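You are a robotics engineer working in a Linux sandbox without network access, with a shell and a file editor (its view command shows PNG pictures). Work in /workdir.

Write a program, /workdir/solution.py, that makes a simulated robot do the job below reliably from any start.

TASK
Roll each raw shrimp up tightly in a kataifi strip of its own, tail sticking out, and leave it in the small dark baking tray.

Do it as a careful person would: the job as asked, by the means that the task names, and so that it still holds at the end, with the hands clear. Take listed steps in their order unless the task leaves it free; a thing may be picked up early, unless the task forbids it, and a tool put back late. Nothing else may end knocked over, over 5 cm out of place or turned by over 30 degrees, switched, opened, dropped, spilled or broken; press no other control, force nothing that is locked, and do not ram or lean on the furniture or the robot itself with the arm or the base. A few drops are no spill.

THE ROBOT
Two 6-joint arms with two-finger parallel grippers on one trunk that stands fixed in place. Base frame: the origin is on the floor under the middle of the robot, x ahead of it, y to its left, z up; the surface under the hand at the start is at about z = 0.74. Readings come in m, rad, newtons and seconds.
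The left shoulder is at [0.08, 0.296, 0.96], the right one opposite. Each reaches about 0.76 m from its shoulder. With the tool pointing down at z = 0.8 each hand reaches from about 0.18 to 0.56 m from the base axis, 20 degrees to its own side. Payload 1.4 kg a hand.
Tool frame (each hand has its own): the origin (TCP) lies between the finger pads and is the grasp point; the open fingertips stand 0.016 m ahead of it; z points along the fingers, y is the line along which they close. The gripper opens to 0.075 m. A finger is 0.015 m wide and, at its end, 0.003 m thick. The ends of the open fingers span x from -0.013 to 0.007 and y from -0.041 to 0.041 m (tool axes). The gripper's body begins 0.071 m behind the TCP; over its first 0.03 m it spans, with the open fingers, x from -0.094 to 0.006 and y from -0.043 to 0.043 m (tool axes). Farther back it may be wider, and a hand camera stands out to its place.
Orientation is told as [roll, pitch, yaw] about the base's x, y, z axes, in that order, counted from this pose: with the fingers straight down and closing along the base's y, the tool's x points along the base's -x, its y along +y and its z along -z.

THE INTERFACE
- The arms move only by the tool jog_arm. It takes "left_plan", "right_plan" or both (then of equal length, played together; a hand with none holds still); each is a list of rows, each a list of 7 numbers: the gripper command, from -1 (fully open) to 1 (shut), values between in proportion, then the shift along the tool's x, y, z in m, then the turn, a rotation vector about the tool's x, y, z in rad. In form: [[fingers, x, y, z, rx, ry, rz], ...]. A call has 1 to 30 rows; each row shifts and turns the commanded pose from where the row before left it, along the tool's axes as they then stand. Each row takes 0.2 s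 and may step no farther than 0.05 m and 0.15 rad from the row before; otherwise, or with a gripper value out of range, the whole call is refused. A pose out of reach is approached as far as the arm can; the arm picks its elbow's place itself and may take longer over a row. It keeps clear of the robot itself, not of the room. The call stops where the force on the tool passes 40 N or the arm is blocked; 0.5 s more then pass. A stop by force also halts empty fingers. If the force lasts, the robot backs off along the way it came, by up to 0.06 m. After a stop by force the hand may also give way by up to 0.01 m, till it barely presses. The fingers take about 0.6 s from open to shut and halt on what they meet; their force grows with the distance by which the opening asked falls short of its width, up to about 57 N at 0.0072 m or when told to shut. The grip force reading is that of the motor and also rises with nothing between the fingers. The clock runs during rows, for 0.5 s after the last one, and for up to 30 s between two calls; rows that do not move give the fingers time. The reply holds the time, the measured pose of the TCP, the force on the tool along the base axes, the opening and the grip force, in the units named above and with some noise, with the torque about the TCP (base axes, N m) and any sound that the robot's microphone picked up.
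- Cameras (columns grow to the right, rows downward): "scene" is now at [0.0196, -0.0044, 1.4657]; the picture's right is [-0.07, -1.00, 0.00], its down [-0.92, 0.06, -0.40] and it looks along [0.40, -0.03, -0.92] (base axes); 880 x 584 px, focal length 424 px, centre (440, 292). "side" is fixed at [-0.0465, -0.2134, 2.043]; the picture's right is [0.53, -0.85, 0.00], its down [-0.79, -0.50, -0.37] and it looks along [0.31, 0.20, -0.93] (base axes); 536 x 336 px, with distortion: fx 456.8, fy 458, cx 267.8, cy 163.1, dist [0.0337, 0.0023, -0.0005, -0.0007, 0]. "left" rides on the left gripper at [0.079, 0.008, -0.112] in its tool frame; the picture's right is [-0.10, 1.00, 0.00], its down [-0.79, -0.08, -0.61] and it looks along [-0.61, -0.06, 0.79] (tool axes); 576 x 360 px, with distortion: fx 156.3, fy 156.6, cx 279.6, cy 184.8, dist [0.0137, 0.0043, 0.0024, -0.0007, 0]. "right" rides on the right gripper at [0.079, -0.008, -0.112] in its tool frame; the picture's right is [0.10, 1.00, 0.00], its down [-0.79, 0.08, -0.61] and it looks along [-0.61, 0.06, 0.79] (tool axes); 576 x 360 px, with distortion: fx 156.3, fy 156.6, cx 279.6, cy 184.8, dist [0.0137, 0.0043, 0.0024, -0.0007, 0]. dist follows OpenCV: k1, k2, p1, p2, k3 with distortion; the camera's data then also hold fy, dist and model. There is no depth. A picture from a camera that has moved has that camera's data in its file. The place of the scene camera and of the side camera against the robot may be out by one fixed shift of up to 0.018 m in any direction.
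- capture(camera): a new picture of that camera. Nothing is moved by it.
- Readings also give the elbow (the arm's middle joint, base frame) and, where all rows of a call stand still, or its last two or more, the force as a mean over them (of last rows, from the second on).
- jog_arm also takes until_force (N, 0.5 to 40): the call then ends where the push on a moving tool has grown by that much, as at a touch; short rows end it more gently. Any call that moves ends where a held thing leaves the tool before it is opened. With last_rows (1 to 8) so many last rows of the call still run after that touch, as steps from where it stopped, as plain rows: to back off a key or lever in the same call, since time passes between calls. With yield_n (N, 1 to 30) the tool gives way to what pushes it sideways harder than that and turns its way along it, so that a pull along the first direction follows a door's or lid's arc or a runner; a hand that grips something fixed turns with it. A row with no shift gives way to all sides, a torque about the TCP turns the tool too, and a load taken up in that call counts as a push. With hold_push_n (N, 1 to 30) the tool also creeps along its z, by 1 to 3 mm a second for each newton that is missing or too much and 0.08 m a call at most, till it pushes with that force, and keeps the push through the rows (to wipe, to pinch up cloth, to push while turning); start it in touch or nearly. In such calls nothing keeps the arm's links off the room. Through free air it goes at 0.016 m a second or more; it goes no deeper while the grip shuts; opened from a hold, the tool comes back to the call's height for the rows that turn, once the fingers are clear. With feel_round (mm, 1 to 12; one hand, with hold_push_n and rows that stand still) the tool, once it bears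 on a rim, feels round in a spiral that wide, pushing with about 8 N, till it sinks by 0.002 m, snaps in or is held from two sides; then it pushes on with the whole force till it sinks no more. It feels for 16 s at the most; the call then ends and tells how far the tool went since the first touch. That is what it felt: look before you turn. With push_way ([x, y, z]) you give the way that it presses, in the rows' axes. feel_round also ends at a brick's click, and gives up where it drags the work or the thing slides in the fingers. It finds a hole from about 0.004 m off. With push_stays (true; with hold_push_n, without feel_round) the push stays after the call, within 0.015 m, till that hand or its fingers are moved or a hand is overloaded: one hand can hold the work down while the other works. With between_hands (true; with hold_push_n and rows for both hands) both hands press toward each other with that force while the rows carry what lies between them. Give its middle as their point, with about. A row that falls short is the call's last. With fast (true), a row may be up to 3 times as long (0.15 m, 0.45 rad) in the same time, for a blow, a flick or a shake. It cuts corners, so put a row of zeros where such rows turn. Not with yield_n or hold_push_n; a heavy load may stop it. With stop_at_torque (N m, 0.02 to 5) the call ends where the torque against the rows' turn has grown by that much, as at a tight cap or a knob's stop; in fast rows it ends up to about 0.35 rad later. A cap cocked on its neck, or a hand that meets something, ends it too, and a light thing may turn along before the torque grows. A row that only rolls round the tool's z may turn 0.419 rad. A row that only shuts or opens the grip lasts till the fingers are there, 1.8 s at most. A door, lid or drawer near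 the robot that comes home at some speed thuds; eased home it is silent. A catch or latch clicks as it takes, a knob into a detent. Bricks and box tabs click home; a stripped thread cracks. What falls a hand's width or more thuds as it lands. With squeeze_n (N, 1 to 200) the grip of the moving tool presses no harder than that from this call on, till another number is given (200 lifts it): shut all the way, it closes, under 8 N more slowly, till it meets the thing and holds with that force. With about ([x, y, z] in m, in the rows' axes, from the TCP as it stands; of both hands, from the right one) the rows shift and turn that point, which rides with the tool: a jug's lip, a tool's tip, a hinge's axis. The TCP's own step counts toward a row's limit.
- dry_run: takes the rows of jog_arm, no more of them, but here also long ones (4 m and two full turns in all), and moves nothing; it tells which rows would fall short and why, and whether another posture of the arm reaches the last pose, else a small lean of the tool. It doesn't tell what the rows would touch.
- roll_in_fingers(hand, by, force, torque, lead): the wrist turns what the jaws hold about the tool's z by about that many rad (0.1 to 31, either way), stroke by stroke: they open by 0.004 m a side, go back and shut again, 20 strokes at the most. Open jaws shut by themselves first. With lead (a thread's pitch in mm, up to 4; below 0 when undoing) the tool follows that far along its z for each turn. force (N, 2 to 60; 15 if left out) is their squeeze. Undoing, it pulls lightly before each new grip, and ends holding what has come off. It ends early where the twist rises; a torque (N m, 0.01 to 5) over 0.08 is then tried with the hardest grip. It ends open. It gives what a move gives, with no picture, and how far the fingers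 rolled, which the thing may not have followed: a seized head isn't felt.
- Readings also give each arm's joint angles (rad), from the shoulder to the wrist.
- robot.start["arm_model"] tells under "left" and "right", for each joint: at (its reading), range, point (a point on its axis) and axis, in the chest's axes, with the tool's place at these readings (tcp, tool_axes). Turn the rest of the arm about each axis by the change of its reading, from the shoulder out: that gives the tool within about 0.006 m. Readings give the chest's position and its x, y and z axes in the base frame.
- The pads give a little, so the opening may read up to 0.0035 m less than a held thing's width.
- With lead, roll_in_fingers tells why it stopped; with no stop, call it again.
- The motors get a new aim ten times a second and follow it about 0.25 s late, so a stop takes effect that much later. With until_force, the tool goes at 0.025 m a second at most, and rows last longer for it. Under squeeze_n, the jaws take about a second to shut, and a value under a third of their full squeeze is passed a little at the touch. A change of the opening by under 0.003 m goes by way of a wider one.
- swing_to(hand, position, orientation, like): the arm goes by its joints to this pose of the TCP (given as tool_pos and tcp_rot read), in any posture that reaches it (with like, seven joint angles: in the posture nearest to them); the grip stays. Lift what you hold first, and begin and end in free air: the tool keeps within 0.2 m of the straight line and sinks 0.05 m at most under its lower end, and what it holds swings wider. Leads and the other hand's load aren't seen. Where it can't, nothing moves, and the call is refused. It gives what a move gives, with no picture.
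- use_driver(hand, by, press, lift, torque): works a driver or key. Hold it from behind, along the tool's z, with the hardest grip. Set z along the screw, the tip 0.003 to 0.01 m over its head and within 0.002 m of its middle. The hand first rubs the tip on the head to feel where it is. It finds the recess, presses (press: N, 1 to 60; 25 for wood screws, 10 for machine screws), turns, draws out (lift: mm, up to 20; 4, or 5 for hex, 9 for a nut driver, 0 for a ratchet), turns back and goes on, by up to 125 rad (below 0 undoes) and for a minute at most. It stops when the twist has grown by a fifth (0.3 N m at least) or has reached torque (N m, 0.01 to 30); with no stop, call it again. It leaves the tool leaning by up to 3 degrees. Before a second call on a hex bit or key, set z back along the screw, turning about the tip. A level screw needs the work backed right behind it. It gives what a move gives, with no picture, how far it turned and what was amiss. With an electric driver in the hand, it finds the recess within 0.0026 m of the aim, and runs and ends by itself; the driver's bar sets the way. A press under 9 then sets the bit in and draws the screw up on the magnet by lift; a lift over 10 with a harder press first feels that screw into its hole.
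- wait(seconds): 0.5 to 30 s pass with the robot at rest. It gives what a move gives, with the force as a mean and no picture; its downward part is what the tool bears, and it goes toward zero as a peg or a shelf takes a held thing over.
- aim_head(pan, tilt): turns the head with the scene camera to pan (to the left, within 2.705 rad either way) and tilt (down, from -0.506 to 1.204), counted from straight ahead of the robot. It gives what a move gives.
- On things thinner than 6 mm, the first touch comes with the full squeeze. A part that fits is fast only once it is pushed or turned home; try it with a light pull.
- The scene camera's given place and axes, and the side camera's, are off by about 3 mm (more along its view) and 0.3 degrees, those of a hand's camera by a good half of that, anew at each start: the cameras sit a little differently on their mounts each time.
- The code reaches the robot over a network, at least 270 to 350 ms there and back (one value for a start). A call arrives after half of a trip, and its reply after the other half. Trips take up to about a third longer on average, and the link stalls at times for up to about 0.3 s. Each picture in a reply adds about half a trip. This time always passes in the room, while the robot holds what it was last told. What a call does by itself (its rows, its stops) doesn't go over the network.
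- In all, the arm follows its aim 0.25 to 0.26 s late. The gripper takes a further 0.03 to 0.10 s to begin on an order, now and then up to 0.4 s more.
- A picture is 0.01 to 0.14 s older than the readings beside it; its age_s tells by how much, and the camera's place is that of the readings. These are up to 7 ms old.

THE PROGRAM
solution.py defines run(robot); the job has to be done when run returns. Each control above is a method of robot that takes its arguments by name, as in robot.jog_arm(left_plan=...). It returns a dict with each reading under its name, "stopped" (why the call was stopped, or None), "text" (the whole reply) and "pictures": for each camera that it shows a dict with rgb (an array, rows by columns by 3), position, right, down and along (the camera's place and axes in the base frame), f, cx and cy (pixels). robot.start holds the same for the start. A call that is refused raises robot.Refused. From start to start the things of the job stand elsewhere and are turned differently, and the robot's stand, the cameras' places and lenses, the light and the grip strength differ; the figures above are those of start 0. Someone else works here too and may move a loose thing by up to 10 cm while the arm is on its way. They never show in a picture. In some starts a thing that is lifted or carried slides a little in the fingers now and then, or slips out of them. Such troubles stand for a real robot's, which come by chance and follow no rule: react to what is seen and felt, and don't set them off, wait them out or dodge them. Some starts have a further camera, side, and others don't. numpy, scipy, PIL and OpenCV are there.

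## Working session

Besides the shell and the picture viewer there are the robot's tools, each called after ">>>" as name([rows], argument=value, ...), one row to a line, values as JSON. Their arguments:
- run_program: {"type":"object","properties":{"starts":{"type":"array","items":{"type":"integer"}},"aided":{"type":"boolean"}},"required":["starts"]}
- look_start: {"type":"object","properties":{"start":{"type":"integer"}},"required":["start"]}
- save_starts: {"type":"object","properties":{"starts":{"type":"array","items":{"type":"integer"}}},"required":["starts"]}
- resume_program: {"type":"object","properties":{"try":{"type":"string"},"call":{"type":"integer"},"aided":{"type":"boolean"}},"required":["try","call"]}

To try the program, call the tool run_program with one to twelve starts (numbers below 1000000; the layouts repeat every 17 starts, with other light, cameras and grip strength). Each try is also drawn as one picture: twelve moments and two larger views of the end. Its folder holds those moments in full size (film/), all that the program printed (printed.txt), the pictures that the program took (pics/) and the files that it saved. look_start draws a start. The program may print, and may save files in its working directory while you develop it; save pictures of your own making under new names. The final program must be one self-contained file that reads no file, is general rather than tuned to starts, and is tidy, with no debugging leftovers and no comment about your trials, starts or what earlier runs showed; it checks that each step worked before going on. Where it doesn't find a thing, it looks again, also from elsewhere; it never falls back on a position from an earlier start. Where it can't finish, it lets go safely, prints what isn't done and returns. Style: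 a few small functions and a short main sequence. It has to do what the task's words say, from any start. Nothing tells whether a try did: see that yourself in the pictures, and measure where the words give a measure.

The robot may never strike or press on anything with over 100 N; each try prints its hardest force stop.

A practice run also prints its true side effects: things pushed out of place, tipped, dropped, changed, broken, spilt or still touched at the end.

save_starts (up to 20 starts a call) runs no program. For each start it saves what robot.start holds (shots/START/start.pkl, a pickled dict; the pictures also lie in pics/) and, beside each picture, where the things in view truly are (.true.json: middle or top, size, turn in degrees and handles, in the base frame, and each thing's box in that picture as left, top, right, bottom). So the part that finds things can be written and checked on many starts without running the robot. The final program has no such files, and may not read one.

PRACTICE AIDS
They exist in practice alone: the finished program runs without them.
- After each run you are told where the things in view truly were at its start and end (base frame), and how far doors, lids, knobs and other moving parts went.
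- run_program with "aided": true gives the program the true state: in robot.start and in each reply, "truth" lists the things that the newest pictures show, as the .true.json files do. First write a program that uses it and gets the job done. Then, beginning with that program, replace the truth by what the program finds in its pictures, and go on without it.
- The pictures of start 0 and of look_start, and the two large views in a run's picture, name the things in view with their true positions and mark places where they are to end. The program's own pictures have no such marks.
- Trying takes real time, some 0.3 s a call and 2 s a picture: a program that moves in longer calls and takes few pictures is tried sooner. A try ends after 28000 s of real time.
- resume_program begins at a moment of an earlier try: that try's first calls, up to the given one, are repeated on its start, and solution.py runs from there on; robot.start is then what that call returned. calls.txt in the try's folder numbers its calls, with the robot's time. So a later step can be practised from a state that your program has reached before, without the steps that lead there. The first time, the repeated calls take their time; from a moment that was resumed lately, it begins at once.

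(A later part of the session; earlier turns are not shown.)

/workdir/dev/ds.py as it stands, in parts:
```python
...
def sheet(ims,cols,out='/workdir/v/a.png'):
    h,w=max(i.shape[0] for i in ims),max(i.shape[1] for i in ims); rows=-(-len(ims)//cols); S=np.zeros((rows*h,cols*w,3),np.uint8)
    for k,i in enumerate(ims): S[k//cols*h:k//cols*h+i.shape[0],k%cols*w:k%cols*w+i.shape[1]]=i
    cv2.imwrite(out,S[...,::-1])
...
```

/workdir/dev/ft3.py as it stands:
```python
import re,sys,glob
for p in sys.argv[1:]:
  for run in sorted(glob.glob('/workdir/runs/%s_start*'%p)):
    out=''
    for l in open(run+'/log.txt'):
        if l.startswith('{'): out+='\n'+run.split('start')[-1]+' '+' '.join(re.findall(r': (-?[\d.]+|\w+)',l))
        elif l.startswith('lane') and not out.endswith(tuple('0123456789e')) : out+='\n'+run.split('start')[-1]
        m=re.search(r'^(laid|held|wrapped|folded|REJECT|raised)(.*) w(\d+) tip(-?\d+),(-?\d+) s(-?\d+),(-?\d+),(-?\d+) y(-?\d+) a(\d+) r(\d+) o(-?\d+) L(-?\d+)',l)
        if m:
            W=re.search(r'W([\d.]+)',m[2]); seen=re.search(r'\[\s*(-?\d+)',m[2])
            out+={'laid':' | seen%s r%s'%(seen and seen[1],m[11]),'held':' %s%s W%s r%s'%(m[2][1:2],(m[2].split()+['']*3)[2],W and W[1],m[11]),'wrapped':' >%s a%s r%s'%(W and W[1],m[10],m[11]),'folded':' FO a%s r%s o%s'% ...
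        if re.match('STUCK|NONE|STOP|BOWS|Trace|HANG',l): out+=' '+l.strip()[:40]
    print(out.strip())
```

>>> run_program(starts=[153,154,156,158,159,161,162,163,164,166,167,169], aided=true)

```text
start 153: the program ran to its end; ended at 667 s after 366 calls; force stops 0; side effects: none; picture: runs/058_start153/film.png
truly, at the start (base frame, m): small dark baking tray top [0.34, -0.235, 0.744], turned -90.0 degrees; buttered kataifi strip middle [0.333, 0.093, 0.763], its own corners [[0.219, 0.114, 0.761], [0.218, 0.074, 0.761], [0.449, 0.074, 0.763], [0.449, 0.109, 0.763]], 100% lying open; buttered kataifi strip middle [0.331, -0.037, 0.763], its own corners [[0.216, -0.017, 0.761], [0.217, -0.054, 0.761], [0.445, -0.058, 0.763], [0.448, -0.019, 0.763]], 100% lying open; straightened raw shrimp middle [0.297, 0.328, 0.755], turned -34.0 degrees; straightened raw shrimp middle [0.473, 0.328, 0.75], turned -76.0 degrees; pastry board middle [0.363, 0.027, 0.751], turned -91.0 degrees; blue shrimp dish middle [0.289, 0.304, 0.746], turned -83.0 degrees; small dark baking tray middle [0.34, -0.235, 0.747], turned -90.0 degrees; recipe leaflet middle [0.612, 0.05, 0.873], turned -89.0 degrees
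truly, at the end (base frame, m): small dark baking tray top [0.333, -0.252, 0.744], turned -86.0 degrees; buttered kataifi strip middle [0.365, -0.187, 0.76], its own corners [[0.346, -0.193, 0.745], [0.387, -0.195, 0.745], [0.388, -0.177, 0.76], [0.355, -0.185, 0.75]], 22% lying open; buttered kataifi strip middle [0.292, -0.318, 0.761], its own corners [[0.298, -0.3, 0.745], [0.262, -0.311, 0.745], [0.272, -0.312, 0.751], [0.307, -0.319, 0.752]], 21% lying open; straightened raw shrimp middle [0.314, -0.315, 0.765], turned -173.0 degrees; straightened raw shrimp middle [0.342, -0.191, 0.761], turned 1.0 degrees; small dark baking tray middle [0.333, -0.252, 0.747], turned -86.0 degrees; blue shrimp dish middle [0.289, 0.304, 0.746], turned -83.0 degrees; sealed dough carton middle [0.6, -0.328, 0.765], turned -94.0 degrees; pastry board middle [0.363, 0.027, 0.751], turned -91.0 degrees

start 154: the program ran to its end; ended at 792 s after 412 calls; force stops 0; side effects: none; picture: runs/058_start154/film.png
truly, at the start (base frame, m): small dark baking tray top [0.49, -0.285, 0.744], turned -90.0 degrees; buttered kataifi strip middle [0.483, 0.05, 0.763], its own corners [[0.368, 0.068, 0.761], [0.368, 0.028, 0.761], [0.599, 0.034, 0.763], [0.598, 0.07, 0.763]], 100% lying open; buttered kataifi strip middle [0.484, -0.079, 0.763], its own corners [[0.368, -0.062, 0.761], [0.371, -0.099, 0.761], [0.598, -0.097, 0.763], [0.6, -0.058, 0.763]], 100% lying open; straightened raw shrimp middle [0.324, 0.179, 0.75], turned -88.0 degrees; straightened raw shrimp middle [0.537, 0.289, 0.755], turned -134.0 degrees; pastry board middle [0.515, -0.014, 0.751], turned -89.0 degrees; small dark baking tray middle [0.49, -0.285, 0.747], turned -90.0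 degrees; blue shrimp dish middle [0.536, 0.257, 0.746], turned -112.0 degrees
truly, at the end (base frame, m): small dark baking tray top [0.489, -0.287, 0.744], turned -90.0 degrees; buttered kataifi strip middle [0.505, -0.226, 0.759], its own corners [[0.476, -0.231, 0.746], [0.515, -0.238, 0.745], [0.523, -0.216, 0.751], [0.487, -0.222, 0.751]], 23% lying open; buttered kataifi strip middle [0.432, -0.343, 0.76], its own corners [[0.451, -0.323, 0.745], [0.415, -0.331, 0.745], [0.404, -0.355, 0.768], [0.433, -0.346, 0.75]], 25% lying open; straightened raw shrimp middle [0.453, -0.339, 0.759], turned -174.0 degrees; straightened raw shrimp middle [0.523, -0.229, 0.761], turned -178.0 degrees; small dark baking tray middle [0.489, -0.287, 0.747], turned -90.0 degrees; blue shrimp dish middle [0.536, 0.257, 0.746], turned -112.0 degrees

start 156: the program ran to its end; ended at 993 s after 529 calls; force stops 0; side effects: none; picture: runs/058_start156/film.png
truly, at the start (base frame, m): small dark baking tray top [0.39, -0.235, 0.744], turned -90.0 degrees; buttered kataifi strip middle [0.331, 0.101, 0.763], its own corners [[0.218, 0.131, 0.761], [0.214, 0.091, 0.761], [0.445, 0.074, 0.763], [0.448, 0.109, 0.763]], 100% lying open; buttered kataifi strip middle [0.319, -0.028, 0.763], its own corners [[0.206, 0.001, 0.761], [0.204, -0.036, 0.761], [0.431, -0.057, 0.763], [0.437, -0.018, 0.763]], 100% lying open; straightened raw shrimp middle [0.261, 0.316, 0.755], turned 139.0 degrees; straightened raw shrimp middle [0.376, 0.314, 0.755], turned 96.0 degrees; pastry board middle [0.356, 0.033, 0.751], turned -95.0 degrees; blue shrimp dish middle [0.304, 0.334, 0.746], turned -88.0 degrees; small dark baking tray middle [0.39, -0.235, 0.747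], turned -90.0 degrees; recipe leaflet middle [0.666, 0.046, 0.873], turned -91.0 degrees
truly, at the end (base frame, m): small dark baking tray top [0.38, -0.267, 0.744], turned -96.0 degrees; buttered kataifi strip middle [0.424, -0.211, 0.76], its own corners [[0.401, -0.211, 0.745], [0.44, -0.223, 0.745], [0.441, -0.203, 0.767], [0.41, -0.202, 0.752]], 22% lying open; buttered kataifi strip middle [0.349, -0.329, 0.758], its own corners [[0.377, -0.31, 0.745], [0.34, -0.311, 0.745], [0.326, -0.341, 0.757], [0.364, -0.339, 0.754]], 27% lying open; straightened raw shrimp middle [0.325, -0.325, 0.761], turned -3.0 degrees; straightened raw shrimp middle [0.399, -0.213, 0.762], turned -7.0 degrees; blue shrimp dish middle [0.302, 0.334, 0.746], turned -89.0 degrees; small dark baking tray middle [0.38, -0.267, 0.747], turned -96.0 degrees; sealed dough carton middle [0.65, -0.328, 0.765], turned -94.0 degrees; pastry board middle [0.356, 0.033, 0.751], turned -95.0 degrees

start 158: the program ran to its end; ended at 805 s after 429 calls; force stops 0; side effects: none; picture: runs/058_start158/film.png
truly, at the start (base frame, m): small dark baking tray top [0.44, -0.335, 0.744], turned -90.0 degrees; buttered kataifi strip middle [0.381, 0.023, 0.763], its own corners [[0.271, 0.061, 0.761], [0.264, 0.022, 0.761], [0.492, -0.013, 0.763], [0.498, 0.023, 0.763]], 100% lying open; buttered kataifi strip middle [0.36, -0.105, 0.763], its own corners [[0.249, -0.067, 0.761], [0.245, -0.104, 0.761], [0.469, -0.142, 0.763], [0.477, -0.104, 0.763]], 100% lying open; straightened raw shrimp middle [0.41, 0.221, 0.755], turned -42.0 degrees; straightened raw shrimp middle [0.53, 0.255, 0.75], turned 73.0 degrees; blue shrimp dish middle [0.367, 0.244, 0.746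], turned -90.0 degrees; pastry board middle [0.401, -0.046, 0.751], turned -100.0 degrees; small dark baking tray middle [0.44, -0.335, 0.747], turned -90.0 degrees; recipe leaflet middle [0.713, 0.026, 0.873], turned -89.0 degrees
truly, at the end (base frame, m): small dark baking tray top [0.437, -0.338, 0.744], turned -89.0 degrees; buttered kataifi strip middle [0.483, -0.28, 0.76], its own corners [[0.463, -0.279, 0.745], [0.503, -0.284, 0.745], [0.499, -0.271, 0.763], [0.466, -0.267, 0.748]], 23% lying open; buttered kataifi strip middle [0.373, -0.399, 0.76], its own corners [[0.38, -0.39, 0.745], [0.343, -0.396, 0.745], [0.356, -0.402, 0.769], [0.387, -0.408, 0.752]], 24% lying open; straightened raw shrimp middle [0.461, -0.28, 0.762], turned -10.0 degrees; straightened raw shrimp middle [0.398, -0.395, 0.76], turned 177.0 degrees; blue shrimp dish middle [0.367, 0.244, 0.746], turned -90.0 degrees; small dark baking tray middle [0.437, -0.338, 0.747], turned -89.0 degrees; pastry board middle [0.401, -0.046, 0.751], turned -100.0 degrees

start 159: the program ran to its end; ended at 923 s after 471 calls; force stops 0; side effects: none; picture: runs/058_start159/film.png
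truly, at the start (base frame, m): small dark baking tray top [0.44, -0.335, 0.744], turned -90.0 degrees; buttered kataifi strip middle [0.383, -0.012, 0.763], its own corners [[0.268, 0.004, 0.761], [0.269, -0.036, 0.761], [0.499, -0.025, 0.763], [0.498, 0.011, 0.763]], 100% lying open; buttered kataifi strip middle [0.388, -0.141, 0.763], its own corners [[0.271, -0.127, 0.761], [0.275, -0.164, 0.761], [0.502, -0.156, 0.763], [0.503, -0.117, 0.763]], 100% lying open; straightened raw shrimp middle [0.428, 0.214, 0.755], turned 86.0 degrees; straightened raw shrimp middle [0.466, 0.187, 0.755], turned -100.0 degrees; pastry board middle [0.417, -0.076, 0.751], turned -88.0 degrees; blue shrimp dish middle [0.402, 0.21, 0.746], turned -97.0 degrees; small dark baking tray middle [0.44, -0.335, 0.747], turned -90.0 degrees; recipe leaflet middle [0.697, 0.074, 0.873], turned -87.0 degrees
truly, at the end (base frame, m): small dark baking tray top [0.439, -0.338, 0.744], turned -90.0 degrees; buttered kataifi strip middle [0.489, -0.275, 0.76], its own corners [[0.469, -0.287, 0.746], [0.51, -0.29, 0.745], [0.512, -0.265, 0.758], [0.478, -0.273, 0.75]], 21% lying open; buttered kataifi strip middle [0.369, -0.403, 0.76], its own corners [[0.389, -0.387, 0.745], [0.352, -0.392, 0.745], [0.344, -0.399, 0.751], [0.381, -0.401, 0.752]], 19% lying open; straightened raw shrimp middle [0.389, -0.402, 0.765], turned -177.0 degrees; straightened raw shrimp middle [0.471, -0.277, 0.764], turned -2.0 degrees; blue shrimp dish middle [0.394, 0.208, 0.746], turned -95.0 degrees; small dark baking tray middle [0.439, -0.338, 0.747], turned -90.0 degrees; pastry board middle [0.417, -0.076, 0.751], turned -88.0 degrees

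start 161: the program ran to its end; ended at 755 s after 418 calls; force stops 0; side effects: none; picture: runs/058_start161/film.png
truly, at the start (base frame, m): small dark baking tray top [0.39, -0.335, 0.744], turned -90.0 degrees; buttered kataifi strip middle [0.368, -0.009, 0.763], its own corners [[0.252, 0.006, 0.761], [0.253, -0.034, 0.761], [0.484, -0.023, 0.763], [0.483, 0.013, 0.763]], 100% lying open; buttered kataifi strip middle [0.372, -0.139, 0.763], its own corners [[0.256, -0.125, 0.761], [0.259, -0.162, 0.761], [0.487, -0.154, 0.763], [0.487, -0.115, 0.763]], 100% lying open; straightened raw shrimp middle [0.335, 0.216, 0.755], turned 37.0 degrees; straightened raw shrimp middle [0.461, 0.174, 0.75], turned -122.0 degrees; blue shrimp dish middle [0.314, 0.199, 0.746], turned -84.0 degrees; pastry board middle [0.401, -0.073, 0.751], turned -88.0 degrees; small dark baking tray middle [0.39, -0.335, 0.747], turned -90.0 degrees; recipe leaflet middle [0.656, -0.032, 0.873], turned -88.0 degrees
truly, at the end (base frame, m): small dark baking tray top [0.389, -0.338, 0.744], turned -90.0 degrees; buttered kataifi strip middle [0.428, -0.434, 0.751], its own corners [[0.406, -0.41, 0.747], [0.446, -0.413, 0.745], [0.46, -0.439, 0.746], [0.431, -0.429, 0.741]], 56% lying open; buttered kataifi strip middle [0.359, -0.401, 0.759], its own corners [[0.398, -0.395, 0.747], [0.361, -0.395, 0.745], [0.328, -0.415, 0.756], [0.362, -0.407, 0.75]], 30% lying open; straightened raw shrimp middle [0.401, -0.463, 0.753], turned -7.0 degrees; straightened raw shrimp middle [0.332, -0.402, 0.762], turned 7.0 degrees; blue shrimp dish middle [0.314, 0.199, 0.746], turned -84.0 degrees; small dark baking tray middle [0.389, -0.338, 0.747], turned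 -90.0 degrees; sealed dough carton middle [0.65, -0.428, 0.765], turned -94.0 degrees; pastry board middle [0.401, -0.073, 0.751], turned -88.0 degrees
Not done: roll 2, since the roll is not to be seen in the tray

start 162: the program ran to its end; ended at 796 s after 414 calls; force stops 0; side effects: none; picture: runs/058_start162/film.png
truly, at the start (base frame, m): small dark baking tray top [0.39, -0.335, 0.744], turned -90.0 degrees; buttered kataifi strip middle [0.373, -0.002, 0.763], its own corners [[0.257, 0.017, 0.761], [0.257, -0.024, 0.761], [0.488, -0.018, 0.763], [0.488, 0.018, 0.763]], 100% lying open; buttered kataifi strip middle [0.374, -0.132, 0.763], its own corners [[0.258, -0.114, 0.761], [0.26, -0.151, 0.761], [0.487, -0.149, 0.763], [0.489, -0.11, 0.763]], 100% lying open; straightened raw shrimp middle [0.265, 0.213, 0.75], turned 89.0 degrees; straightened raw shrimp middle [0.537, 0.231, 0.75], turned 84.0 degrees; blue shrimp dish middle [0.39, 0.22, 0.746], turned -90.0 degrees; pastry board middle [0.404, -0.067, 0.751], turned -90.0 degrees; small dark baking tray middle [0.39, -0.335, 0.747], turned -90.0 degrees; recipe leaflet middle [0.656, -0.063, 0.873], turned -91.0 degrees
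truly, at the end (base frame, m): small dark baking tray top [0.389, -0.344, 0.744], turned -89.0 degrees; buttered kataifi strip middle [0.432, -0.278, 0.761], its own corners [[0.402, -0.283, 0.745], [0.442, -0.288, 0.745], [0.455, -0.271, 0.771], [0.425, -0.269, 0.755]], 27% lying open; buttered kataifi strip middle [0.35, -0.407, 0.759], its own corners [[0.37, -0.391, 0.745], [0.333, -0.398, 0.745], [0.335, -0.418, 0.751], [0.372, -0.404, 0.75]], 21% lying open; straightened raw shrimp middle [0.333, -0.407, 0.762], turned 8.0 degrees; straightened raw shrimp middle [0.411, -0.284, 0.762], turned 4.0 degrees; small dark baking tray middle [0.389, -0.344, 0.747], turned -89.0 degrees; blue shrimp dish middle [0.39, 0.22, 0.746], turned -90.0 degrees; sealed dough carton middle [0.65, -0.428, 0.765], turned -94.0 degrees; pastry board middle [0.404, -0.067, 0.751], turned -90.0 degrees

start 163: the program ran to its end; ended at 703 s after 367 calls; force stops 0; side effects: none; picture: runs/058_start163/film.png
truly, at the start (base frame, m): small dark baking tray top [0.39, -0.335, 0.744], turned -90.0 degrees; buttered kataifi strip middle [0.318, 0.009, 0.763], its own corners [[0.201, 0.02, 0.761], [0.204, -0.02, 0.761], [0.434, -0.001, 0.763], [0.432, 0.035, 0.763]], 100% lying open; buttered kataifi strip middle [0.326, -0.121, 0.763], its own corners [[0.21, -0.11, 0.761], [0.214, -0.147, 0.761], [0.441, -0.132, 0.763], [0.441, -0.093, 0.763]], 100% lying open; straightened raw shrimp middle [0.255, 0.18, 0.75], turned -62.0 degrees; straightened raw shrimp middle [0.569, 0.24, 0.75], turned -107.0 degrees; blue shrimp dish middle [0.39, 0.22, 0.746], turned -90.0 degrees; pastry board middle [0.353, -0.054, 0.751], turned -86.0 degrees; small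 dark baking tray middle [0.39, -0.335, 0.747], turned -90.0 degrees; recipe leaflet middle [0.617, -0.04, 0.873], turned -91.0 degrees
truly, at the end (base frame, m): small dark baking tray top [0.39, -0.332, 0.744], turned -90.0 degrees; buttered kataifi strip middle [0.406, -0.282, 0.76], its own corners [[0.389, -0.296, 0.745], [0.429, -0.292, 0.747], [0.421, -0.268, 0.756], [0.391, -0.285, 0.75]], 23% lying open; buttered kataifi strip middle [0.327, -0.396, 0.76], its own corners [[0.352, -0.392, 0.745], [0.315, -0.387, 0.745], [0.303, -0.405, 0.772], [0.337, -0.405, 0.758]], 24% lying open; straightened raw shrimp middle [0.348, -0.391, 0.762], turned -179.0 degrees; straightened raw shrimp middle [0.428, -0.279, 0.76], turned -170.0 degrees; small dark baking tray middle [0.39, -0.332, 0.747], turned -90.0 degrees; blue shrimp dish middle [0.39, 0.22, 0.746], turned -90.0 degrees; pastry board middle [0.353, -0.054, 0.751], turned -86.0 degrees; sealed dough carton middle [0.65, -0.428, 0.765], turned -94.0 degrees

start 164: the program ran to its end; ended at 784 s after 411 calls; force stops 0; side effects: none; picture: runs/058_start164/film.png
truly, at the start (base frame, m): small dark baking tray top [0.44, -0.335, 0.744], turned -90.0 degrees; buttered kataifi strip middle [0.388, -0.001, 0.763], its own corners [[0.272, -0.003, 0.761], [0.279, -0.042, 0.761], [0.505, 0.002, 0.763], [0.499, 0.038, 0.763]], 100% lying open; buttered kataifi strip middle [0.411, -0.129, 0.763], its own corners [[0.294, -0.131, 0.761], [0.303, -0.167, 0.761], [0.526, -0.127, 0.763], [0.522, -0.089, 0.763]], 100% lying open; straightened raw shrimp middle [0.29, 0.175, 0.75], turned -66.0 degrees; straightened raw shrimp middle [0.424, 0.272, 0.755], turned 19.0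 degrees; blue shrimp dish middle [0.443, 0.225, 0.746], turned -90.0 degrees; pastry board middle [0.43, -0.06, 0.751], turned -80.0 degrees; small dark baking tray middle [0.44, -0.335, 0.747], turned -90.0 degrees; recipe leaflet middle [0.71, -0.05, 0.873], turned -91.0 degrees
truly, at the end (base frame, m): small dark baking tray top [0.439, -0.334, 0.744], turned -90.0 degrees; buttered kataifi strip middle [0.487, -0.274, 0.761], its own corners [[0.464, -0.286, 0.747], [0.504, -0.289, 0.747], [0.51, -0.277, 0.75], [0.478, -0.27, 0.753]], 21% lying open; buttered kataifi strip middle [0.375, -0.392, 0.76], its own corners [[0.391, -0.379, 0.746], [0.354, -0.379, 0.746], [0.353, -0.396, 0.768], [0.384, -0.402, 0.753]], 21% lying open; straightened raw shrimp middle [0.4, -0.389, 0.762], turned 178.0 degrees; straightened raw shrimp middle [0.468, -0.275, 0.766], turned -5.0 degrees; small dark baking tray middle [0.439, -0.334, 0.747], turned -90.0 degrees; blue shrimp dish middle [0.443, 0.225, 0.746], turned -90.0 degrees; pastry board middle [0.43, -0.06, 0.751], turned -80.0 degrees

start 166: the program ran to its end; ended at 695 s after 362 calls; force stops 0; side effects: none; picture: runs/058_start166/film.png
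truly, at the start (base frame, m): small dark baking tray top [0.39, -0.185, 0.744], turned -90.0 degrees; buttered kataifi strip middle [0.36, 0.178, 0.763], its own corners [[0.245, 0.201, 0.761], [0.244, 0.161, 0.761], [0.475, 0.157, 0.763], [0.476, 0.192, 0.763]], 100% lying open; buttered kataifi strip middle [0.355, 0.048, 0.763], its own corners [[0.24, 0.071, 0.761], [0.241, 0.034, 0.761], [0.468, 0.025, 0.763], [0.472, 0.064, 0.763]], 100% lying open; straightened raw shrimp middle [0.335, 0.368, 0.756], turned -42.0 degrees; straightened raw shrimp middle [0.426, 0.38, 0.755], turned -85.0 degrees; pastry board middle [0.388, 0.112, 0.751], turned -92.0 degrees; small dark baking tray middle [0.39, -0.185, 0.747], turned -90.0 degrees; blue shrimp dish middle [0.392, 0.376, 0.746], turned -81.0 degrees; recipe leaflet middle [0.65, 0.107, 0.873], turned -88.0 degrees
truly, at the end (base frame, m): small dark baking tray top [0.383, -0.213, 0.744], turned -93.0 degrees; buttered kataifi strip middle [0.432, -0.156, 0.761], its own corners [[0.408, -0.172, 0.745], [0.448, -0.174, 0.745], [0.456, -0.161, 0.751], [0.42, -0.163, 0.752]], 23% lying open; buttered kataifi strip middle [0.317, -0.275, 0.76], its own corners [[0.33, -0.257, 0.745], [0.293, -0.258, 0.745], [0.301, -0.286, 0.763], [0.34, -0.288, 0.756]], 23% lying open; straightened raw shrimp middle [0.342, -0.275, 0.762], turned 174.0 degrees; straightened raw shrimp middle [0.411, -0.152, 0.764], turned -5.0 degrees; blue shrimp dish middle [0.392, 0.376, 0.746], turned -81.0 degrees; small dark baking tray middle [0.383, -0.213, 0.747], turned -93.0 degrees; sealed dough carton middle [0.65, -0.278, 0.765], turned -94.0 degrees; pastry board middle [0.388, 0.112, 0.751], turned -92.0 degrees

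start 167: the program ran to its end; ended at 1255 s after 679 calls; force stops 0; side effects: none; picture: runs/058_start167/film.png
truly, at the start (base frame, m): small dark baking tray top [0.39, -0.335, 0.744], turned -90.0 degrees; buttered kataifi strip middle [0.327, 0.032, 0.763], its own corners [[0.211, 0.043, 0.761], [0.213, 0.003, 0.761], [0.443, 0.023, 0.763], [0.441, 0.059, 0.763]], 100% lying open; buttered kataifi strip middle [0.336, -0.097, 0.763], its own corners [[0.219, -0.087, 0.761], [0.224, -0.124, 0.761], [0.451, -0.108, 0.763], [0.45, -0.069, 0.763]], 100% lying open; straightened raw shrimp middle [0.348, 0.24, 0.756], turned -36.0 degrees; straightened raw shrimp middle [0.47, 0.279, 0.755], turned 113.0 degrees; pastry board middle [0.362, -0.03, 0.751], turned -86.0 degrees; blue shrimp dish middle [0.416, 0.266, 0.746], turned -117.0 degrees; small dark baking tray middle [0.39, -0.335, 0.747], turned -90.0 degrees; recipe leaflet middle [0.653, 0.016, 0.873], turned -88.0 degrees
truly, at the end (base frame, m): small dark baking tray top [0.39, -0.324, 0.744], turned -90.0 degrees; buttered kataifi strip middle [0.326, -0.383, 0.761], its own corners [[0.338, -0.389, 0.745], [0.299, -0.393, 0.747], [0.308, -0.391, 0.765], [0.34, -0.394, 0.754]], 21% lying open; buttered kataifi strip middle [0.405, -0.292, 0.757], its own corners [[0.381, -0.287, 0.765], [0.415, -0.282, 0.764], [0.436, -0.295, 0.747], [0.4, -0.307, 0.745]], 28% lying open; straightened raw shrimp middle [0.353, -0.379, 0.759], turned 178.0 degrees; straightened raw shrimp middle [0.416, -0.306, 0.756], turned 180.0 degrees; small dark baking tray middle [0.39, -0.324, 0.747], turned -90.0 degrees; blue shrimp dish middle [0.42, 0.269, 0.746], turned -119.0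 degrees; sealed dough carton middle [0.65, -0.428, 0.765], turned -94.0 degrees; pastry board middle [0.371, -0.032, 0.751], turned -85.0 degrees

start 169: the program ran to its end; ended at 743 s after 389 calls; force stops 0; side effects: none; picture: runs/058_start169/film.png
truly, at the start (base frame, m): small dark baking tray top [0.34, -0.285, 0.744], turned -90.0 degrees; buttered kataifi strip middle [0.296, 0.056, 0.763], its own corners [[0.181, 0.077, 0.761], [0.18, 0.037, 0.761], [0.411, 0.038, 0.763], [0.412, 0.073, 0.763]], 100% lying open; buttered kataifi strip middle [0.294, -0.074, 0.763], its own corners [[0.179, -0.053, 0.761], [0.18, -0.09, 0.761], [0.407, -0.094, 0.763], [0.41, -0.055, 0.763]], 100% lying open; straightened raw shrimp middle [0.239, 0.249, 0.755], turned 101.0 degrees; straightened raw shrimp middle [0.443, 0.348, 0.75], turned -69.0 degrees; pastry board middle [0.326, -0.009, 0.751], turned -91.0 degrees; blue shrimp dish middle [0.245, 0.277, 0.746], turned -83.0 degrees; small dark baking tray middle [0.34, -0.285, 0.747], turned -90.0 degrees; recipe leaflet middle [0.6, 0.057, 0.873], turned -89.0 degrees; sealed dough carton middle [0.6, -0.378, 0.765], turned -94.0 degrees
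truly, at the end (base frame, m): small dark baking tray top [0.34, -0.293, 0.744], turned -90.0 degrees; buttered kataifi strip middle [0.377, -0.228, 0.759], its own corners [[0.349, -0.237, 0.745], [0.389, -0.24, 0.745], [0.4, -0.216, 0.762], [0.367, -0.217, 0.754]], 24% lying open; buttered kataifi strip middle [0.308, -0.357, 0.759], its own corners [[0.346, -0.344, 0.745], [0.309, -0.339, 0.745], [0.284, -0.36, 0.748], [0.321, -0.349, 0.751]], 27% lying open; straightened raw shrimp middle [0.287, -0.359, 0.762], turned 3.0 degrees; straightened raw shrimp middle [0.36, -0.229, 0.763], turned 2.0 degrees; small dark baking tray middle [0.34, -0.293, 0.747], turned -90.0 degrees; blue shrimp dish middle [0.245, 0.277, 0.746], turned -83.0 degrees; sealed dough carton middle [0.6, -0.378, 0.765], turned -94.0 degrees; pastry board middle [0.326, -0.009, 0.751], turned -91.0 degrees; recipe leaflet middle [0.6, 0.057, 0.873], turned -89.0 degrees
```

```bash
cd /workdir; python3 dev/ft3.py 058 | cut -c1-330; grep -h "^draw" runs/058_start*/log.txt | tr '\n' ';' | cut -c1-1200
```

```text
153 -0.1047 0.084 | seen85 r84 r0 W3.7 r67 >3.7 a209 r38 FO a274 r24 o2
153 -0.1047 0.076 | seen80 r79 l0 W3.9 r62 >3.7 a204 r37 FO a274 r23 o4
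154 -0.192 0.076 | seen79 r77 REJ2.6 a83 r70 up a82 r72 r20 W3.4 r61 >3.2 a207 r34 FO a262 r25 o15
154 -0.1047 0.084 | seen83 r84 l10 W3.9 r69 >3.7 a202 r35 FO a272 r27 o2
156 -0.1047 0.076 | seen78 r78 r0 W4.2 r68 >3.9 a199 r34 FO a267 r20 o2
156 -0.1047 0.084 STOP left stopped in row 15 (left hand): STOP left  ["w 4 (row 4: the arm would m STOP left  ["w 15 (row 15: the arm would STOP left  ["w 3 (row 3: the arm would m STOP left stopped in row 15 (left hand): STOP left  ["w 4 (row 4: the arm would m STOP left stopped in row 15 (left hand): STOP left  ["w 4 (row 4: 
158 -0.192 0.076 | seen74 r75 r0 W3.8 r61 >3.8 a194 r29 FO a267 r20 o2
158 -0.192 0.084 STOP left stopped in row 1 (left hand):  | seen80 r80 l10 W3.5 r74 >3.5 a194 r36 FO a259 r23 o0
159 -0.192 0.084 | seen84 r83 r0 W3.6 r70 >3.6 a205 r40 FO a271 r26 o4
159 -0.1047 0.076 | seen69 r70 | seen80 r78 r0 W3.6 r64 >3.6 a205 r34 FO a274 r23 o-1
161 -0.1047 0.084 | seen85 r85 r0 W3.6 r77 >3.6 a199 r37 FO a297 r21 o3
161 -0.192 0.084 | seen85 r85 REJ2.7 a86 r81 up a82 r76 REJ2.7 a88 r67 up a85 r59 r5 W5.1 r50 >4.6 a208 r44 FO a281 r36 o11 STOP right stopped in row 6 (right hand) NONE roll 52 NONE roll 54 NONE roll 56 NONE roll 58 NONE roll 61 NONE roll 63 NONE roll 65 NONE roll 67 NONE roll 70 NONE roll 72 NONE roll 74 NONE roll 76 STUCK the
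162 -0.192 0.076 | seen89 r88 | seen70 r71 r0 W3.7 r57 >3.6 a189 r24 FO a282 r19 o2
162 -0.1047 0.076 | seen78 r79 r0 W3.6 r64 >3.6 a201 r33 FO a283 r16 o9
163 -0.192 0.084 | seen83 r84 r0 W4.0 r71 >3.6 a205 r38 FO a280 r19 o6
163 -0.1047 0.084 | seen82 r84 l0 W4.0 r69 >3.6 a205 r39 FO a280 r23 o-4
164 -0.1047 0.076 | seen75 r75 r0 W3.8 r59 >3.8 a201 r31 FO a264 r21 o7
164 -0.192 0.084 | seen81 r82 | seen91 r89 | seen86 r84 l5 W3.8 r69 >3.7 a208 r40 FO a269 r27 o1
166 -0.192 0.076 | seen76 r77 l25 W3.2 r64 >3.2 a194 r26 FO a291 r21 o1
166 -0.1047 0.084 | seen84 r87 l0 W3.7 r74 >3.7 a201 r41 FO a269 r27 o4
167 -0.192 0.084 | seen67 r66 NONE end 12 NONE end 13 NONE end 14 NONE end 15 NONE end 16 NONE end 17 | seenNone r26 | seen86 r88 l5 W3.8 r75 >3.8 a202 r40 FO a272 r25 o4
167 -0.192 0.076 | seen63 r63 | seen73 r74 REJ2.2 a81 r74 up a81 r73 REJ2.4 a81 r73 up a81 r72 r0 W2.9 r72 >2.4 a79 r57 FO a79 r57 o-9 up a80 r61 | seen76 r76 STOP right stopped in row 11 (right hand r0 W2.9 r77 STOP right stopped in row 12 (right hand >1.7 a81 r73 FO a81 r73 o3 NONE roll 67 NONE roll 68 NONE roll 69 NONE roll 7
169 -0.1047 0.084 | seen87 r85 r0 W3.8 r74 >3.6 a202 r37 FO a274 r27 o4
169 -0.192 0.076 | seen75 r75 l0 W3.8 r60 >3.8 a204 r33 FO a275 r17 o2
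draw right by 111 W2.0 [-30.  90.  30.   5.];drawn [106.   1.];draw left by 101 W1.9 [-30. -90. -30.   5.];drawn [96.  3.];draw left by 50 W2.1 [-14. -99. -14.   5.];drawn [52. -2.];draw left by 67 W1.8 [ -30. -100.  -30.    5.];drawn [59. -2.];draw right by 78 W2.0 [-30.  92.  30.   5.];drawn [71.  0.];draw right by 74 W1.6 [-30.  92.  30.   5.];drawn [69. -1.];draw right by 68 W1.9 [-24.  92.  24.   5.];drawn [61. -1.];draw left by 65 W1.9 [-24. -88. -24.   5.];drawn [61.  1.];draw right by 72 W2.0 [-18.  90.  18.   5.];drawn [68. -3.];draw right by 73 W2.0 [-18.  90.  18.   5.];drawn [77. -1.];draw right by 100 W1.6 [-30. 100.  30.   5.];drawn [96. -2.];draw right by 77 W1.7 [-30. 100.  30.   5.];drawn [71. -2.];
```

```bash
cd /workdir; python3 dev/brief.py 058 | sed 's/PINCH_TILT:-0.\(.\)[0-9]*,FLAP:0.0/\nT\1F/g; s/ wr a[0-9]* r[0-9]* L[0-9]*//g' | cut -c1-620
```

```text
153 
T1F84 p fo a274 r24 L147 pi24 a284 r16 L141 ov a336 r20 L114 le a296 r16 L132 [w-4 296 L132/136 g14 k39 o-2] [450 L88/98 g24 k49 o5] [w-8 553 L62/66 g19 k50 o14] [w-7 636 L38/39 g19 k55 o11] [671 L28/30 g18 k57 o10] [711 L13/17 g22 k62 o11] 
T1F76 p fo a274 r23 L152 pi26 a268 r16 L147 ov a288 r15 L143 le a272 r16 L151 pi25 a276 r14 L145 ov a340 r13 L130 le a322 r11 L136 [322 L136/138 g13 k30 o-1] [436 L100/104 g26 k40 o7] [551 L71/70 g18 k42 o9] [680 L35/37 g16 k47 o4] [776 L4/14 g26 k54 o3] [1070 L13/17 g22 k-35 o12]
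154 
T1F76 p fo a262 r25 L144 pi26 a268 r13 L144 ov a328 r13 L136 le a301 r12 L141 [301 L141/142 g16 k29 o-11] [435 L104/106 g24 k36 o-15] [576 L70/72 g17 k37 o-5] [689 L33/38 g19 k47 o-3] [784 L19/23 g25 k37 o-1] 
T1F84 p fo a272 r27 L141 pi25 a272 r18 L139 ov a281 r19 L145 le a273 r19 L153 pi26 a272 r15 L145 ov a323 r16 L131 le a304 r15 L139 [304 L139/141 g14 k30 o-10] [395 L111/115 g24 k39 o-17] [469 L92/98 g21 k40 o-11] [572 L64/64 g17 k44 o4] [654 L42/49 g15 k47 o6] [708 L23/26 g23 k53 o6] [767 L5/12 g28 k55 o7] [810 L14/22 g31 k34 o-2]
156 
T1F76 p fo a267 r20 L153 pi26 a277 r17 L156 ov a321 r15 L139 le a307 r14 L144 [307 L144/149 g14 k25 o-4] [432 L112/119 g23 k29 o16] [603 L71/72 g20 k30 o17] [788 L18/20 g23 k36 o11] 
T1F84 p p p p0(w23.5) p0(w23.8) STOP left  15  the arm was blocked (arm near the robot's bod STOP left  ["w 4 (row 4: the arm would meet the robot's body STOP left  ["w 15 (row 15: the arm would meet the robot's bo STOP left  ["w 3 (row 3: the arm would meet the robot's body p0(w23.8) STOP left  15  the arm was blocked (arm near the robot's bod STOP left  ["w 4 (row 4: the arm would meet the robot's body p0(w23.5) STOP left  15  the arm was blocked (arm near the robot's bod STOP left  ["w 4 (row 4: the arm would meet the robot's body p fo a281 r23 L147 pi25 a279 r20 L148 ov a298 r21 L146 le a283 r20 L153 pi26 a28
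158 
T1F76 p0(w0.0) p fo a267 r20 L137 pi25 a281 r18 L134 ov a334 r20 L138 le a314 r17 L145 [314 L145/152 g14 k22 o13] [457 L109/117 g24 k26 o16] [554 L83/86 g18 k29 o11] [659 L47/51 g18 k40 o16] [815 L1/23 g30 k46 o16] 
T1F84 p STOP left  1  the held thing left the tool p fo a259 r23 L137 pi26 a251 r14 L141 ov a252 r15 L145 le a243 r19 L151 pi26 a249 r16 L151 ov a303 r17 L134 le a287 r17 L143 [287 L143/150 g15 k30 o8] [w+4 427 L101/113 g24 k41 o3] [w-9 604 L57/62 g32 k43 o3] [707 L25/33 g17 k51 o11] [786 L-2/17 g31 k57 o1] [w-4 813 L1/23 g30 k47 o16]
159 
T1F84 p0(w24.0) p fo a271 r26 L137 pi25 a278 r18 L133 ov a337 r18 L127 le a281 r18 L135 [281 L135/144 g15 k39 o-14] [286 L130/142 g16 k43 o-18] [397 L100/107 g27 k49 o1] [w-4 533 L66/76 g18 k51 o-2] [652 L34/39 g18 k55 o-4] [682 L23/28 g17 k59 o-3] [709 L14/22 g20 k62 o-3] 
T1F76 p0(w24.0) p0(w22.8) p p fo a274 r23 L141 pi25 a279 r16 L135 ov a292 r16 L150 le a277 r17 L154 pi25 a279 r15 L149 ov a337 r16 L131 le a312 r16 L142 [312 L142/154 g14 k26 o-12] [420 L111/116 g26 k33 o-6] [533 L82/91 g18 k35 o-1] [636 L52/55 g18 k41 o3] [762 L11/16 g25 k51 o-2] [707 L14/18 g20 k62 o-3]
161 
T1F84 p fo a297 r21 L135 pi25 a297 r19 L139 ov a1 r14 L131 le a342 r13 L135 [342 L135/143 g11 k27 o-2] [412 L109/114 g28 k37 o50] [551 L70/74 g20 k43 o22] [687 L40/45 g15 k41 o30] [774 L5/18 g23 k53 o28] 
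T1F84 p fo a281 r36 L118 pi25 a284 r27 L114 ov a296 r25 L121 le a280 r29 L130 pi27 a281 r24 L125 STOP right  6  the held thing left the tool ov a308 r15 L-5 le a308 r15 L-5 NONE roll 52 NONE roll 54 NONE roll 56 NONE roll 58 NONE roll 61 NONE roll 63 NONE roll 65 NONE roll 67 NONE roll 70 NONE roll 72 NONE roll 74 NONE roll 76 STUCK the roll is not to be seen in the tray [412 L5/27 g24 k141 o27]
162 
T1F76 p0(w0.0) p p fo a282 r19 L139 pi26 a282 r20 L139 ov a327 r17 L128 le a311 r17 L133 [311 L133/140 g11 k35 o-15] [436 L98/104 g22 k42 o4] [548 L65/67 g20 k49 o-2] [656 L41/44 g15 k47 o1] [751 L10/21 g26 k55 o-1] 
T1F76 p fo a283 r16 L144 pi26 a289 r12 L142 ov a301 r13 L150 le a289 r14 L154 pi25 a291 r12 L151 ov a351 r16 L131 le a312 r11 L142 [311 L142/147 g13 k26 o-14] [478 L104/108 g21 k26 o-3] [578 L76/76 g19 k31 o-4] [702 L40/45 g17 k37 o-9] [815 L3/18 g24 k44 o-10] [1111 L10/20 g26 k-35 o-1]
163 
T1F84 p fo a280 r19 L147 pi25 a274 r15 L149 ov a343 r19 L132 le a316 r11 L138 [316 L138/147 g14 k29 o3] [477 L102/109 g24 k28 o-10] [576 L76/78 g19 k31 o-1] [699 L44/51 g17 k34 o-2] [825 L2/21 g26 k42 o-7] 
T1F84 p fo a280 r23 L147 pi26 a276 r20 L148 ov a293 r20 L149 le a284 r19 L152 pi25 a287 r17 L146 ov a336 r17 L129 le a306 r11 L137 [306 L137/142 g15 k32 o-18] [410 L108/112 g22 k38 o3] [456 L95/103 g26 k40 o-4] [535 L71/74 g23 k46 o-2] [641 L44/49 g17 k48 o-2] [761 L11/20 g36 k51 o0] [822 L2/19 g26 k43 o-7]
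164 
T1F76 p fo a264 r21 L147 pi25 a289 r17 L144 ov a343 r17 L137 le a314 r18 L148 [315 L148/155 g14 k19 o-3] [450 L111/119 g25 k26 o8] [548 L86/89 g19 k28 o9] [648 L55/61 g18 k35 o7] [807 L9/22 g31 k40 o7] 
T1F84 p p p fo a269 r27 L140 pi26 a275 r16 L134 ov a291 r18 L144 le a277 r17 L146 pi25 a277 r16 L142 ov a335 r15 L128 le a311 r14 L134 [311 L134/145 g12 k34 o-4] [417 L98/106 g31 k47 o-16] [531 L70/76 g18 k48 o-1] [649 L37/42 g17 k53 o-0] [733 L11/14 g28 k58 o-4] [802 L9/20 g31 k42 o7]
166 
T1F76 p fo a291 r21 L153 pi26 a297 r18 L152 ov a348 r20 L140 le a324 r12 L146 [324 L146/151 g15 k19 o5] [456 L114/118 g21 k21 o8] [564 L85/88 g17 k25 o14] [690 L51/54 g18 k29 o10] [796 L16/21 g22 k36 o12] 
T1F84 p fo a269 r27 L145 pi25 a270 r20 L141 ov a296 r21 L118 le a265 r19 L129 pi27 a252 r13 L121 ov a303 r11 L123 le a275 r17 L135 [275 L135/138 g15 k40 o1] MISSED 0 [w+34 257 L117/116 g41 k62 o17] [276 L137/138 g17 k38 o-19] [424 L96/104 g32 k47 o1] [530 L64/67 g21 k54 o-5] [688 L19/22 g23 k62 o-2] [w-20 800 L15/21 g22 k36 o11]
167 
T1F84 p0(w24.7) p p NONE end 12 NONE end 13 NONE end 14 NONE end 15 NONE end 16 NONE end 17 p fo a272 r25 L143 pi27 a272 r14 L141 ov a338 r15 L119 le a300 r12 L134 [300 L134/142 g14 k36 o-6] [382 L113/118 g36 k40 o11] [533 L76/80 g18 k41 o12] [626 L47/52 g16 k48 o9] [710 L20/26 g31 k55 o12] [814 L-13/21 g30 k60 o13] 
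T1F76 p p fo a79 r57 L65 p STOP right  11  the held thing left the tool STOP right  12  the held thing left the tool fo a81 r73 L49 NONE roll 67 NONE roll 68 NONE roll 69 NONE roll 70 NONE roll 71 p p fo a80 r68 L49 NONE roll 84 NONE roll 85 NONE roll 86 NONE roll 87 NONE roll 88 p p fo a88 r37 L48 pi32 a139 r22 L49 ov a132 r23 L53 le a113 r23 L56 pi29 a128 r19 L54 ov a180 r22 L37 le a168 r21 L46 [168 L46/57 g17 k150 o9] [277 L19/27 g25 k156 o-2] [315 L3/41 g28 k164 o-6] MISSED 7 [324 L-21/29 g58 k186 o-2] [333 L-46/39 g56 k209 o-3] MISSED 8 [388 L-22/24 g67 k173 o-3] [w+11 452 L-13/24 g31 k149 o13]
169 
T1F84 p fo a274 r27 L146 pi25 a270 r22 L148 ov a309 r17 L132 le a293 r18 L139 [293 L139/145 g14 k32 o-13] [403 L101/110 g26 k47 o9] [w-7 574 L56/58 g32 k51 o17] [667 L32/37 g17 k54 o16] [705 L17/24 g20 k60 o20] 
T1F76 p p fo a275 r17 L157 pi25 a277 r16 L157 ov a286 r14 L160 le a281 r16 L161 pi27 a281 r15 L154 ov a339 r15 L137 le a307 r13 L143 [307 L143/147 g15 k26 o-21] [433 L115/117 g19 k26 o-11] [555 L78/78 g22 k34 o-10] [570 L74/78 g21 k34 o-11] [687 L43/46 g18 k38 o-9] [787 L10/19 g20 k45 o-12] [1065 L17/21 g20 k-38 o20]
```

```bash
cd /workdir; grep -n "" runs/058_start167/log.txt | sed -n '3,16p;42,62p' | cut -c1-150; grep -n "" runs/058_start161/log.txt | grep -A8 "carry right" | tail -9 | cut -c1-150; grep -B4 -A6 STOP runs/058_start161/calls.log | cut -c1-150
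```

```text
3:{'PINCH_TILT': -0.192, 'FLAP': 0.084}
4:lane [[-4.0, 4.0, 1.0], [226.0, 5.0, -1.0]] t85
5:pick left [-35.   0.  10.] floor -1.6 z7.5 w24.7 w0.0
6:pick left [-30.   0.  10.] floor -2.1 z8.1 w23.3 w19.9
7:z4.5 F4 s4,-5,12.0 n224 | z48.5 F-1 s12,-11,13.0 n220
8:laid [67.  7.] w75 tip78,60 s65,9,13 y-1 a80 r66 o-7 L155,-7,-1
9:pick right [91.  0. 10.] floor -1.0 z4.7 w21.6 w21.6
10:z0.4 F3 s1,-8,20.0 n139 | z50.2 F-3 s9,-10,12.0 n139
11:NONE end 12
12:NONE end 13
13:NONE end 14
14:NONE end 15
15:NONE end 16
16:NONE end 17
42:c w+0 s5,-5 l52 r15.9 T g16 z16 a266 L47,1 i8 o9 y4
43:  rode 22 w35 tip24,16 s11,-4,16 y0 a268 r13 o8 L43,11,2
44:  back w29 tip20,17 s17,-6,21 y-9 a349 r12 o7 L21,9,2
45:c w+0 s18,-7 l26 r15.8 T g31 z20 a350 L20,1 i8 o12 y9
46:  rode 12 w36 tip17,17 s12,1,18 y-5 a49 r13 o8 L4,10,2
47:  back w33 tip22,18 s18,-3,21 y-3 a78 r14 o8 L-11,12,3
48:c w+0 s16,4 l21 r17.3 T g30 z15 a94 L-13,2 i8 o13 y2
49:t490
50:{'PINCH_TILT': -0.192, 'FLAP': 0.076}
51:lane [[23.0, 5.0, 1.0], [163.0, 6.0, 1.0]] t498
52:pick left [-69.   0.  10.] floor 4.3 z6.2 w20.6 w20.6
53:z2.6 F10 s-3,-7,13.0 n137 | z49.1 F-2 s-7,-16,11.0 n138
54:laid [63. 14.] w75 tip57,61 s63,15,11 y-19 a81 r63 o-12 L76,-11,1
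55:pick right [74.  0. 10.] floor -1.0 z5.7 w20.9 w21.1
56:z0.1 F0 s3,-12,16.0 n138 | z51.2 F-2 s3,-13,12.0 n138
57:laid [73.  7.] w75 tip77,62 s74,15,12 y0 a81 r74 o-7 L65,-6,1
58:again [-1.  2.] 3.0
59:pinch floor 3.7
60:REJECT W2.2 w2 tip20,6 s75,12,12 y0 a81 r74 o-7 L65,-6,1
61:raised w30 tip5,30 s75,12,12 y0 a81 r73 o-6 L65,-6,1
62:again [2. 3.] 3.0
62:carry right [-15. -15.   0.  42.  10.] floor 0.9
63:pinched w27 tip4,9 s9,-9,11 y0 a281 r24 o13 L125,-5,1
64:STOP right stopped in row 6 (right hand): the held thing left the tool; the commanded pose is now the []
65:over w16 tip148,156 s134,-91,19 y8 a308 r15 o-8 L-5,27,3
66:down w0 tip0,18 s134,-91,19 y8 a308 r15 o-8 L-5,27,3
67:left w60 tip28,42 s134,-91,19 y8 a308 r15 o-8 L-5,27,3
68:lean 0
69:NONE roll 52
70:NONE roll 54
649.6 r n16 [345.3 -55.8 771. ] [ 2. 15. 10.] q [ 45.  42.  94.  48. 108.  43.] F [-3. -4.  2.] w33.4 [-10.  -3.   3.] 
651.2 r n2 [345.5 -54.5 771.9] [ 2. 15. 10.] q [ 45.  42.  93.  48. 108.  43.] F [-1. -2.  2.] w27.2 [-10.  -5.   2.] 
654.5 r n12 [346.  -81.4 933. ] [ 2. 15. 10.] q [ 42.  28.  78.  78. 108.  40.] F [-1. -1. -3.] w27.0 [-13.  -2.   2.] 
658.1 r n14 [ 433.6 -439.8  926.2] [-1. -0. 10.] q [-21.  28.  77.  66.  87. -18.] F [-4.  2. -2.] w27.0 [-11.  -3.   4.] 
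660.0 r n21 [ 439.3 -414.8  898.8] [-1. -9. 11.] q [-21.  31.  80.  63.  78. -17.] F [ 0. -0. -2.] w16.5 STOP
667.0 r n30 [ 436.  -336.8  824.8] [ -1. -26.  10.] q [-18.  35.  94.  49.  63. -13.] F [-4.  0. -0.] w0.0 [-83. -63. -63.] 
673.2 r n27 [ 438.8 -266.9  760.7] [ -2. -41.  10.] q [-14.  45. 101.  33.  49.  -7.] F [-1.  0.  2.] w0.0 
674.6 r n2 [ 438.8 -266.5  760.6] [ -2. -41.  10.] q [-14.  45. 101.  33.  49.  -7.] F [-1. -1.  0.] w8.0 
676.9 r n7 [ 437.9 -294.2  784.3] [ -1. -41.   9.] q [-17.  44.  96.  43.  49. -12.] F [-1.  1. -2.] w59.7 
679.2 r n7 [ 444.6 -285.5  788.9] [ -1. -25.  -0.] q [-9. 46. 85. 54. 66. -7.] F [-4.  1.  1.] w59.7 
682.2 r n5 [ 442.9 -327.1  807.2] [ -1. -24.  -1.] q [-14.  47.  79.  62.  67. -14.] F [-6.  2.  0.] w59.7 [-90. -72. -45.] 
```

```bash
cd /workdir/dev; python3 - <<'E'
from ds import *
ims=[]
for run in sorted(glob.glob('/workdir/runs/058_start*')):
    fs=sorted(glob.glob(run+'/snap*.png'))
    for f in fs: ims.append(cv2.resize(cv2.imread(f)[...,::-1],None,fx=0.72,fy=0.72,interpolation=cv2.INTER_AREA))
sheet(ims,8)
E
```

```text
(no output)
```

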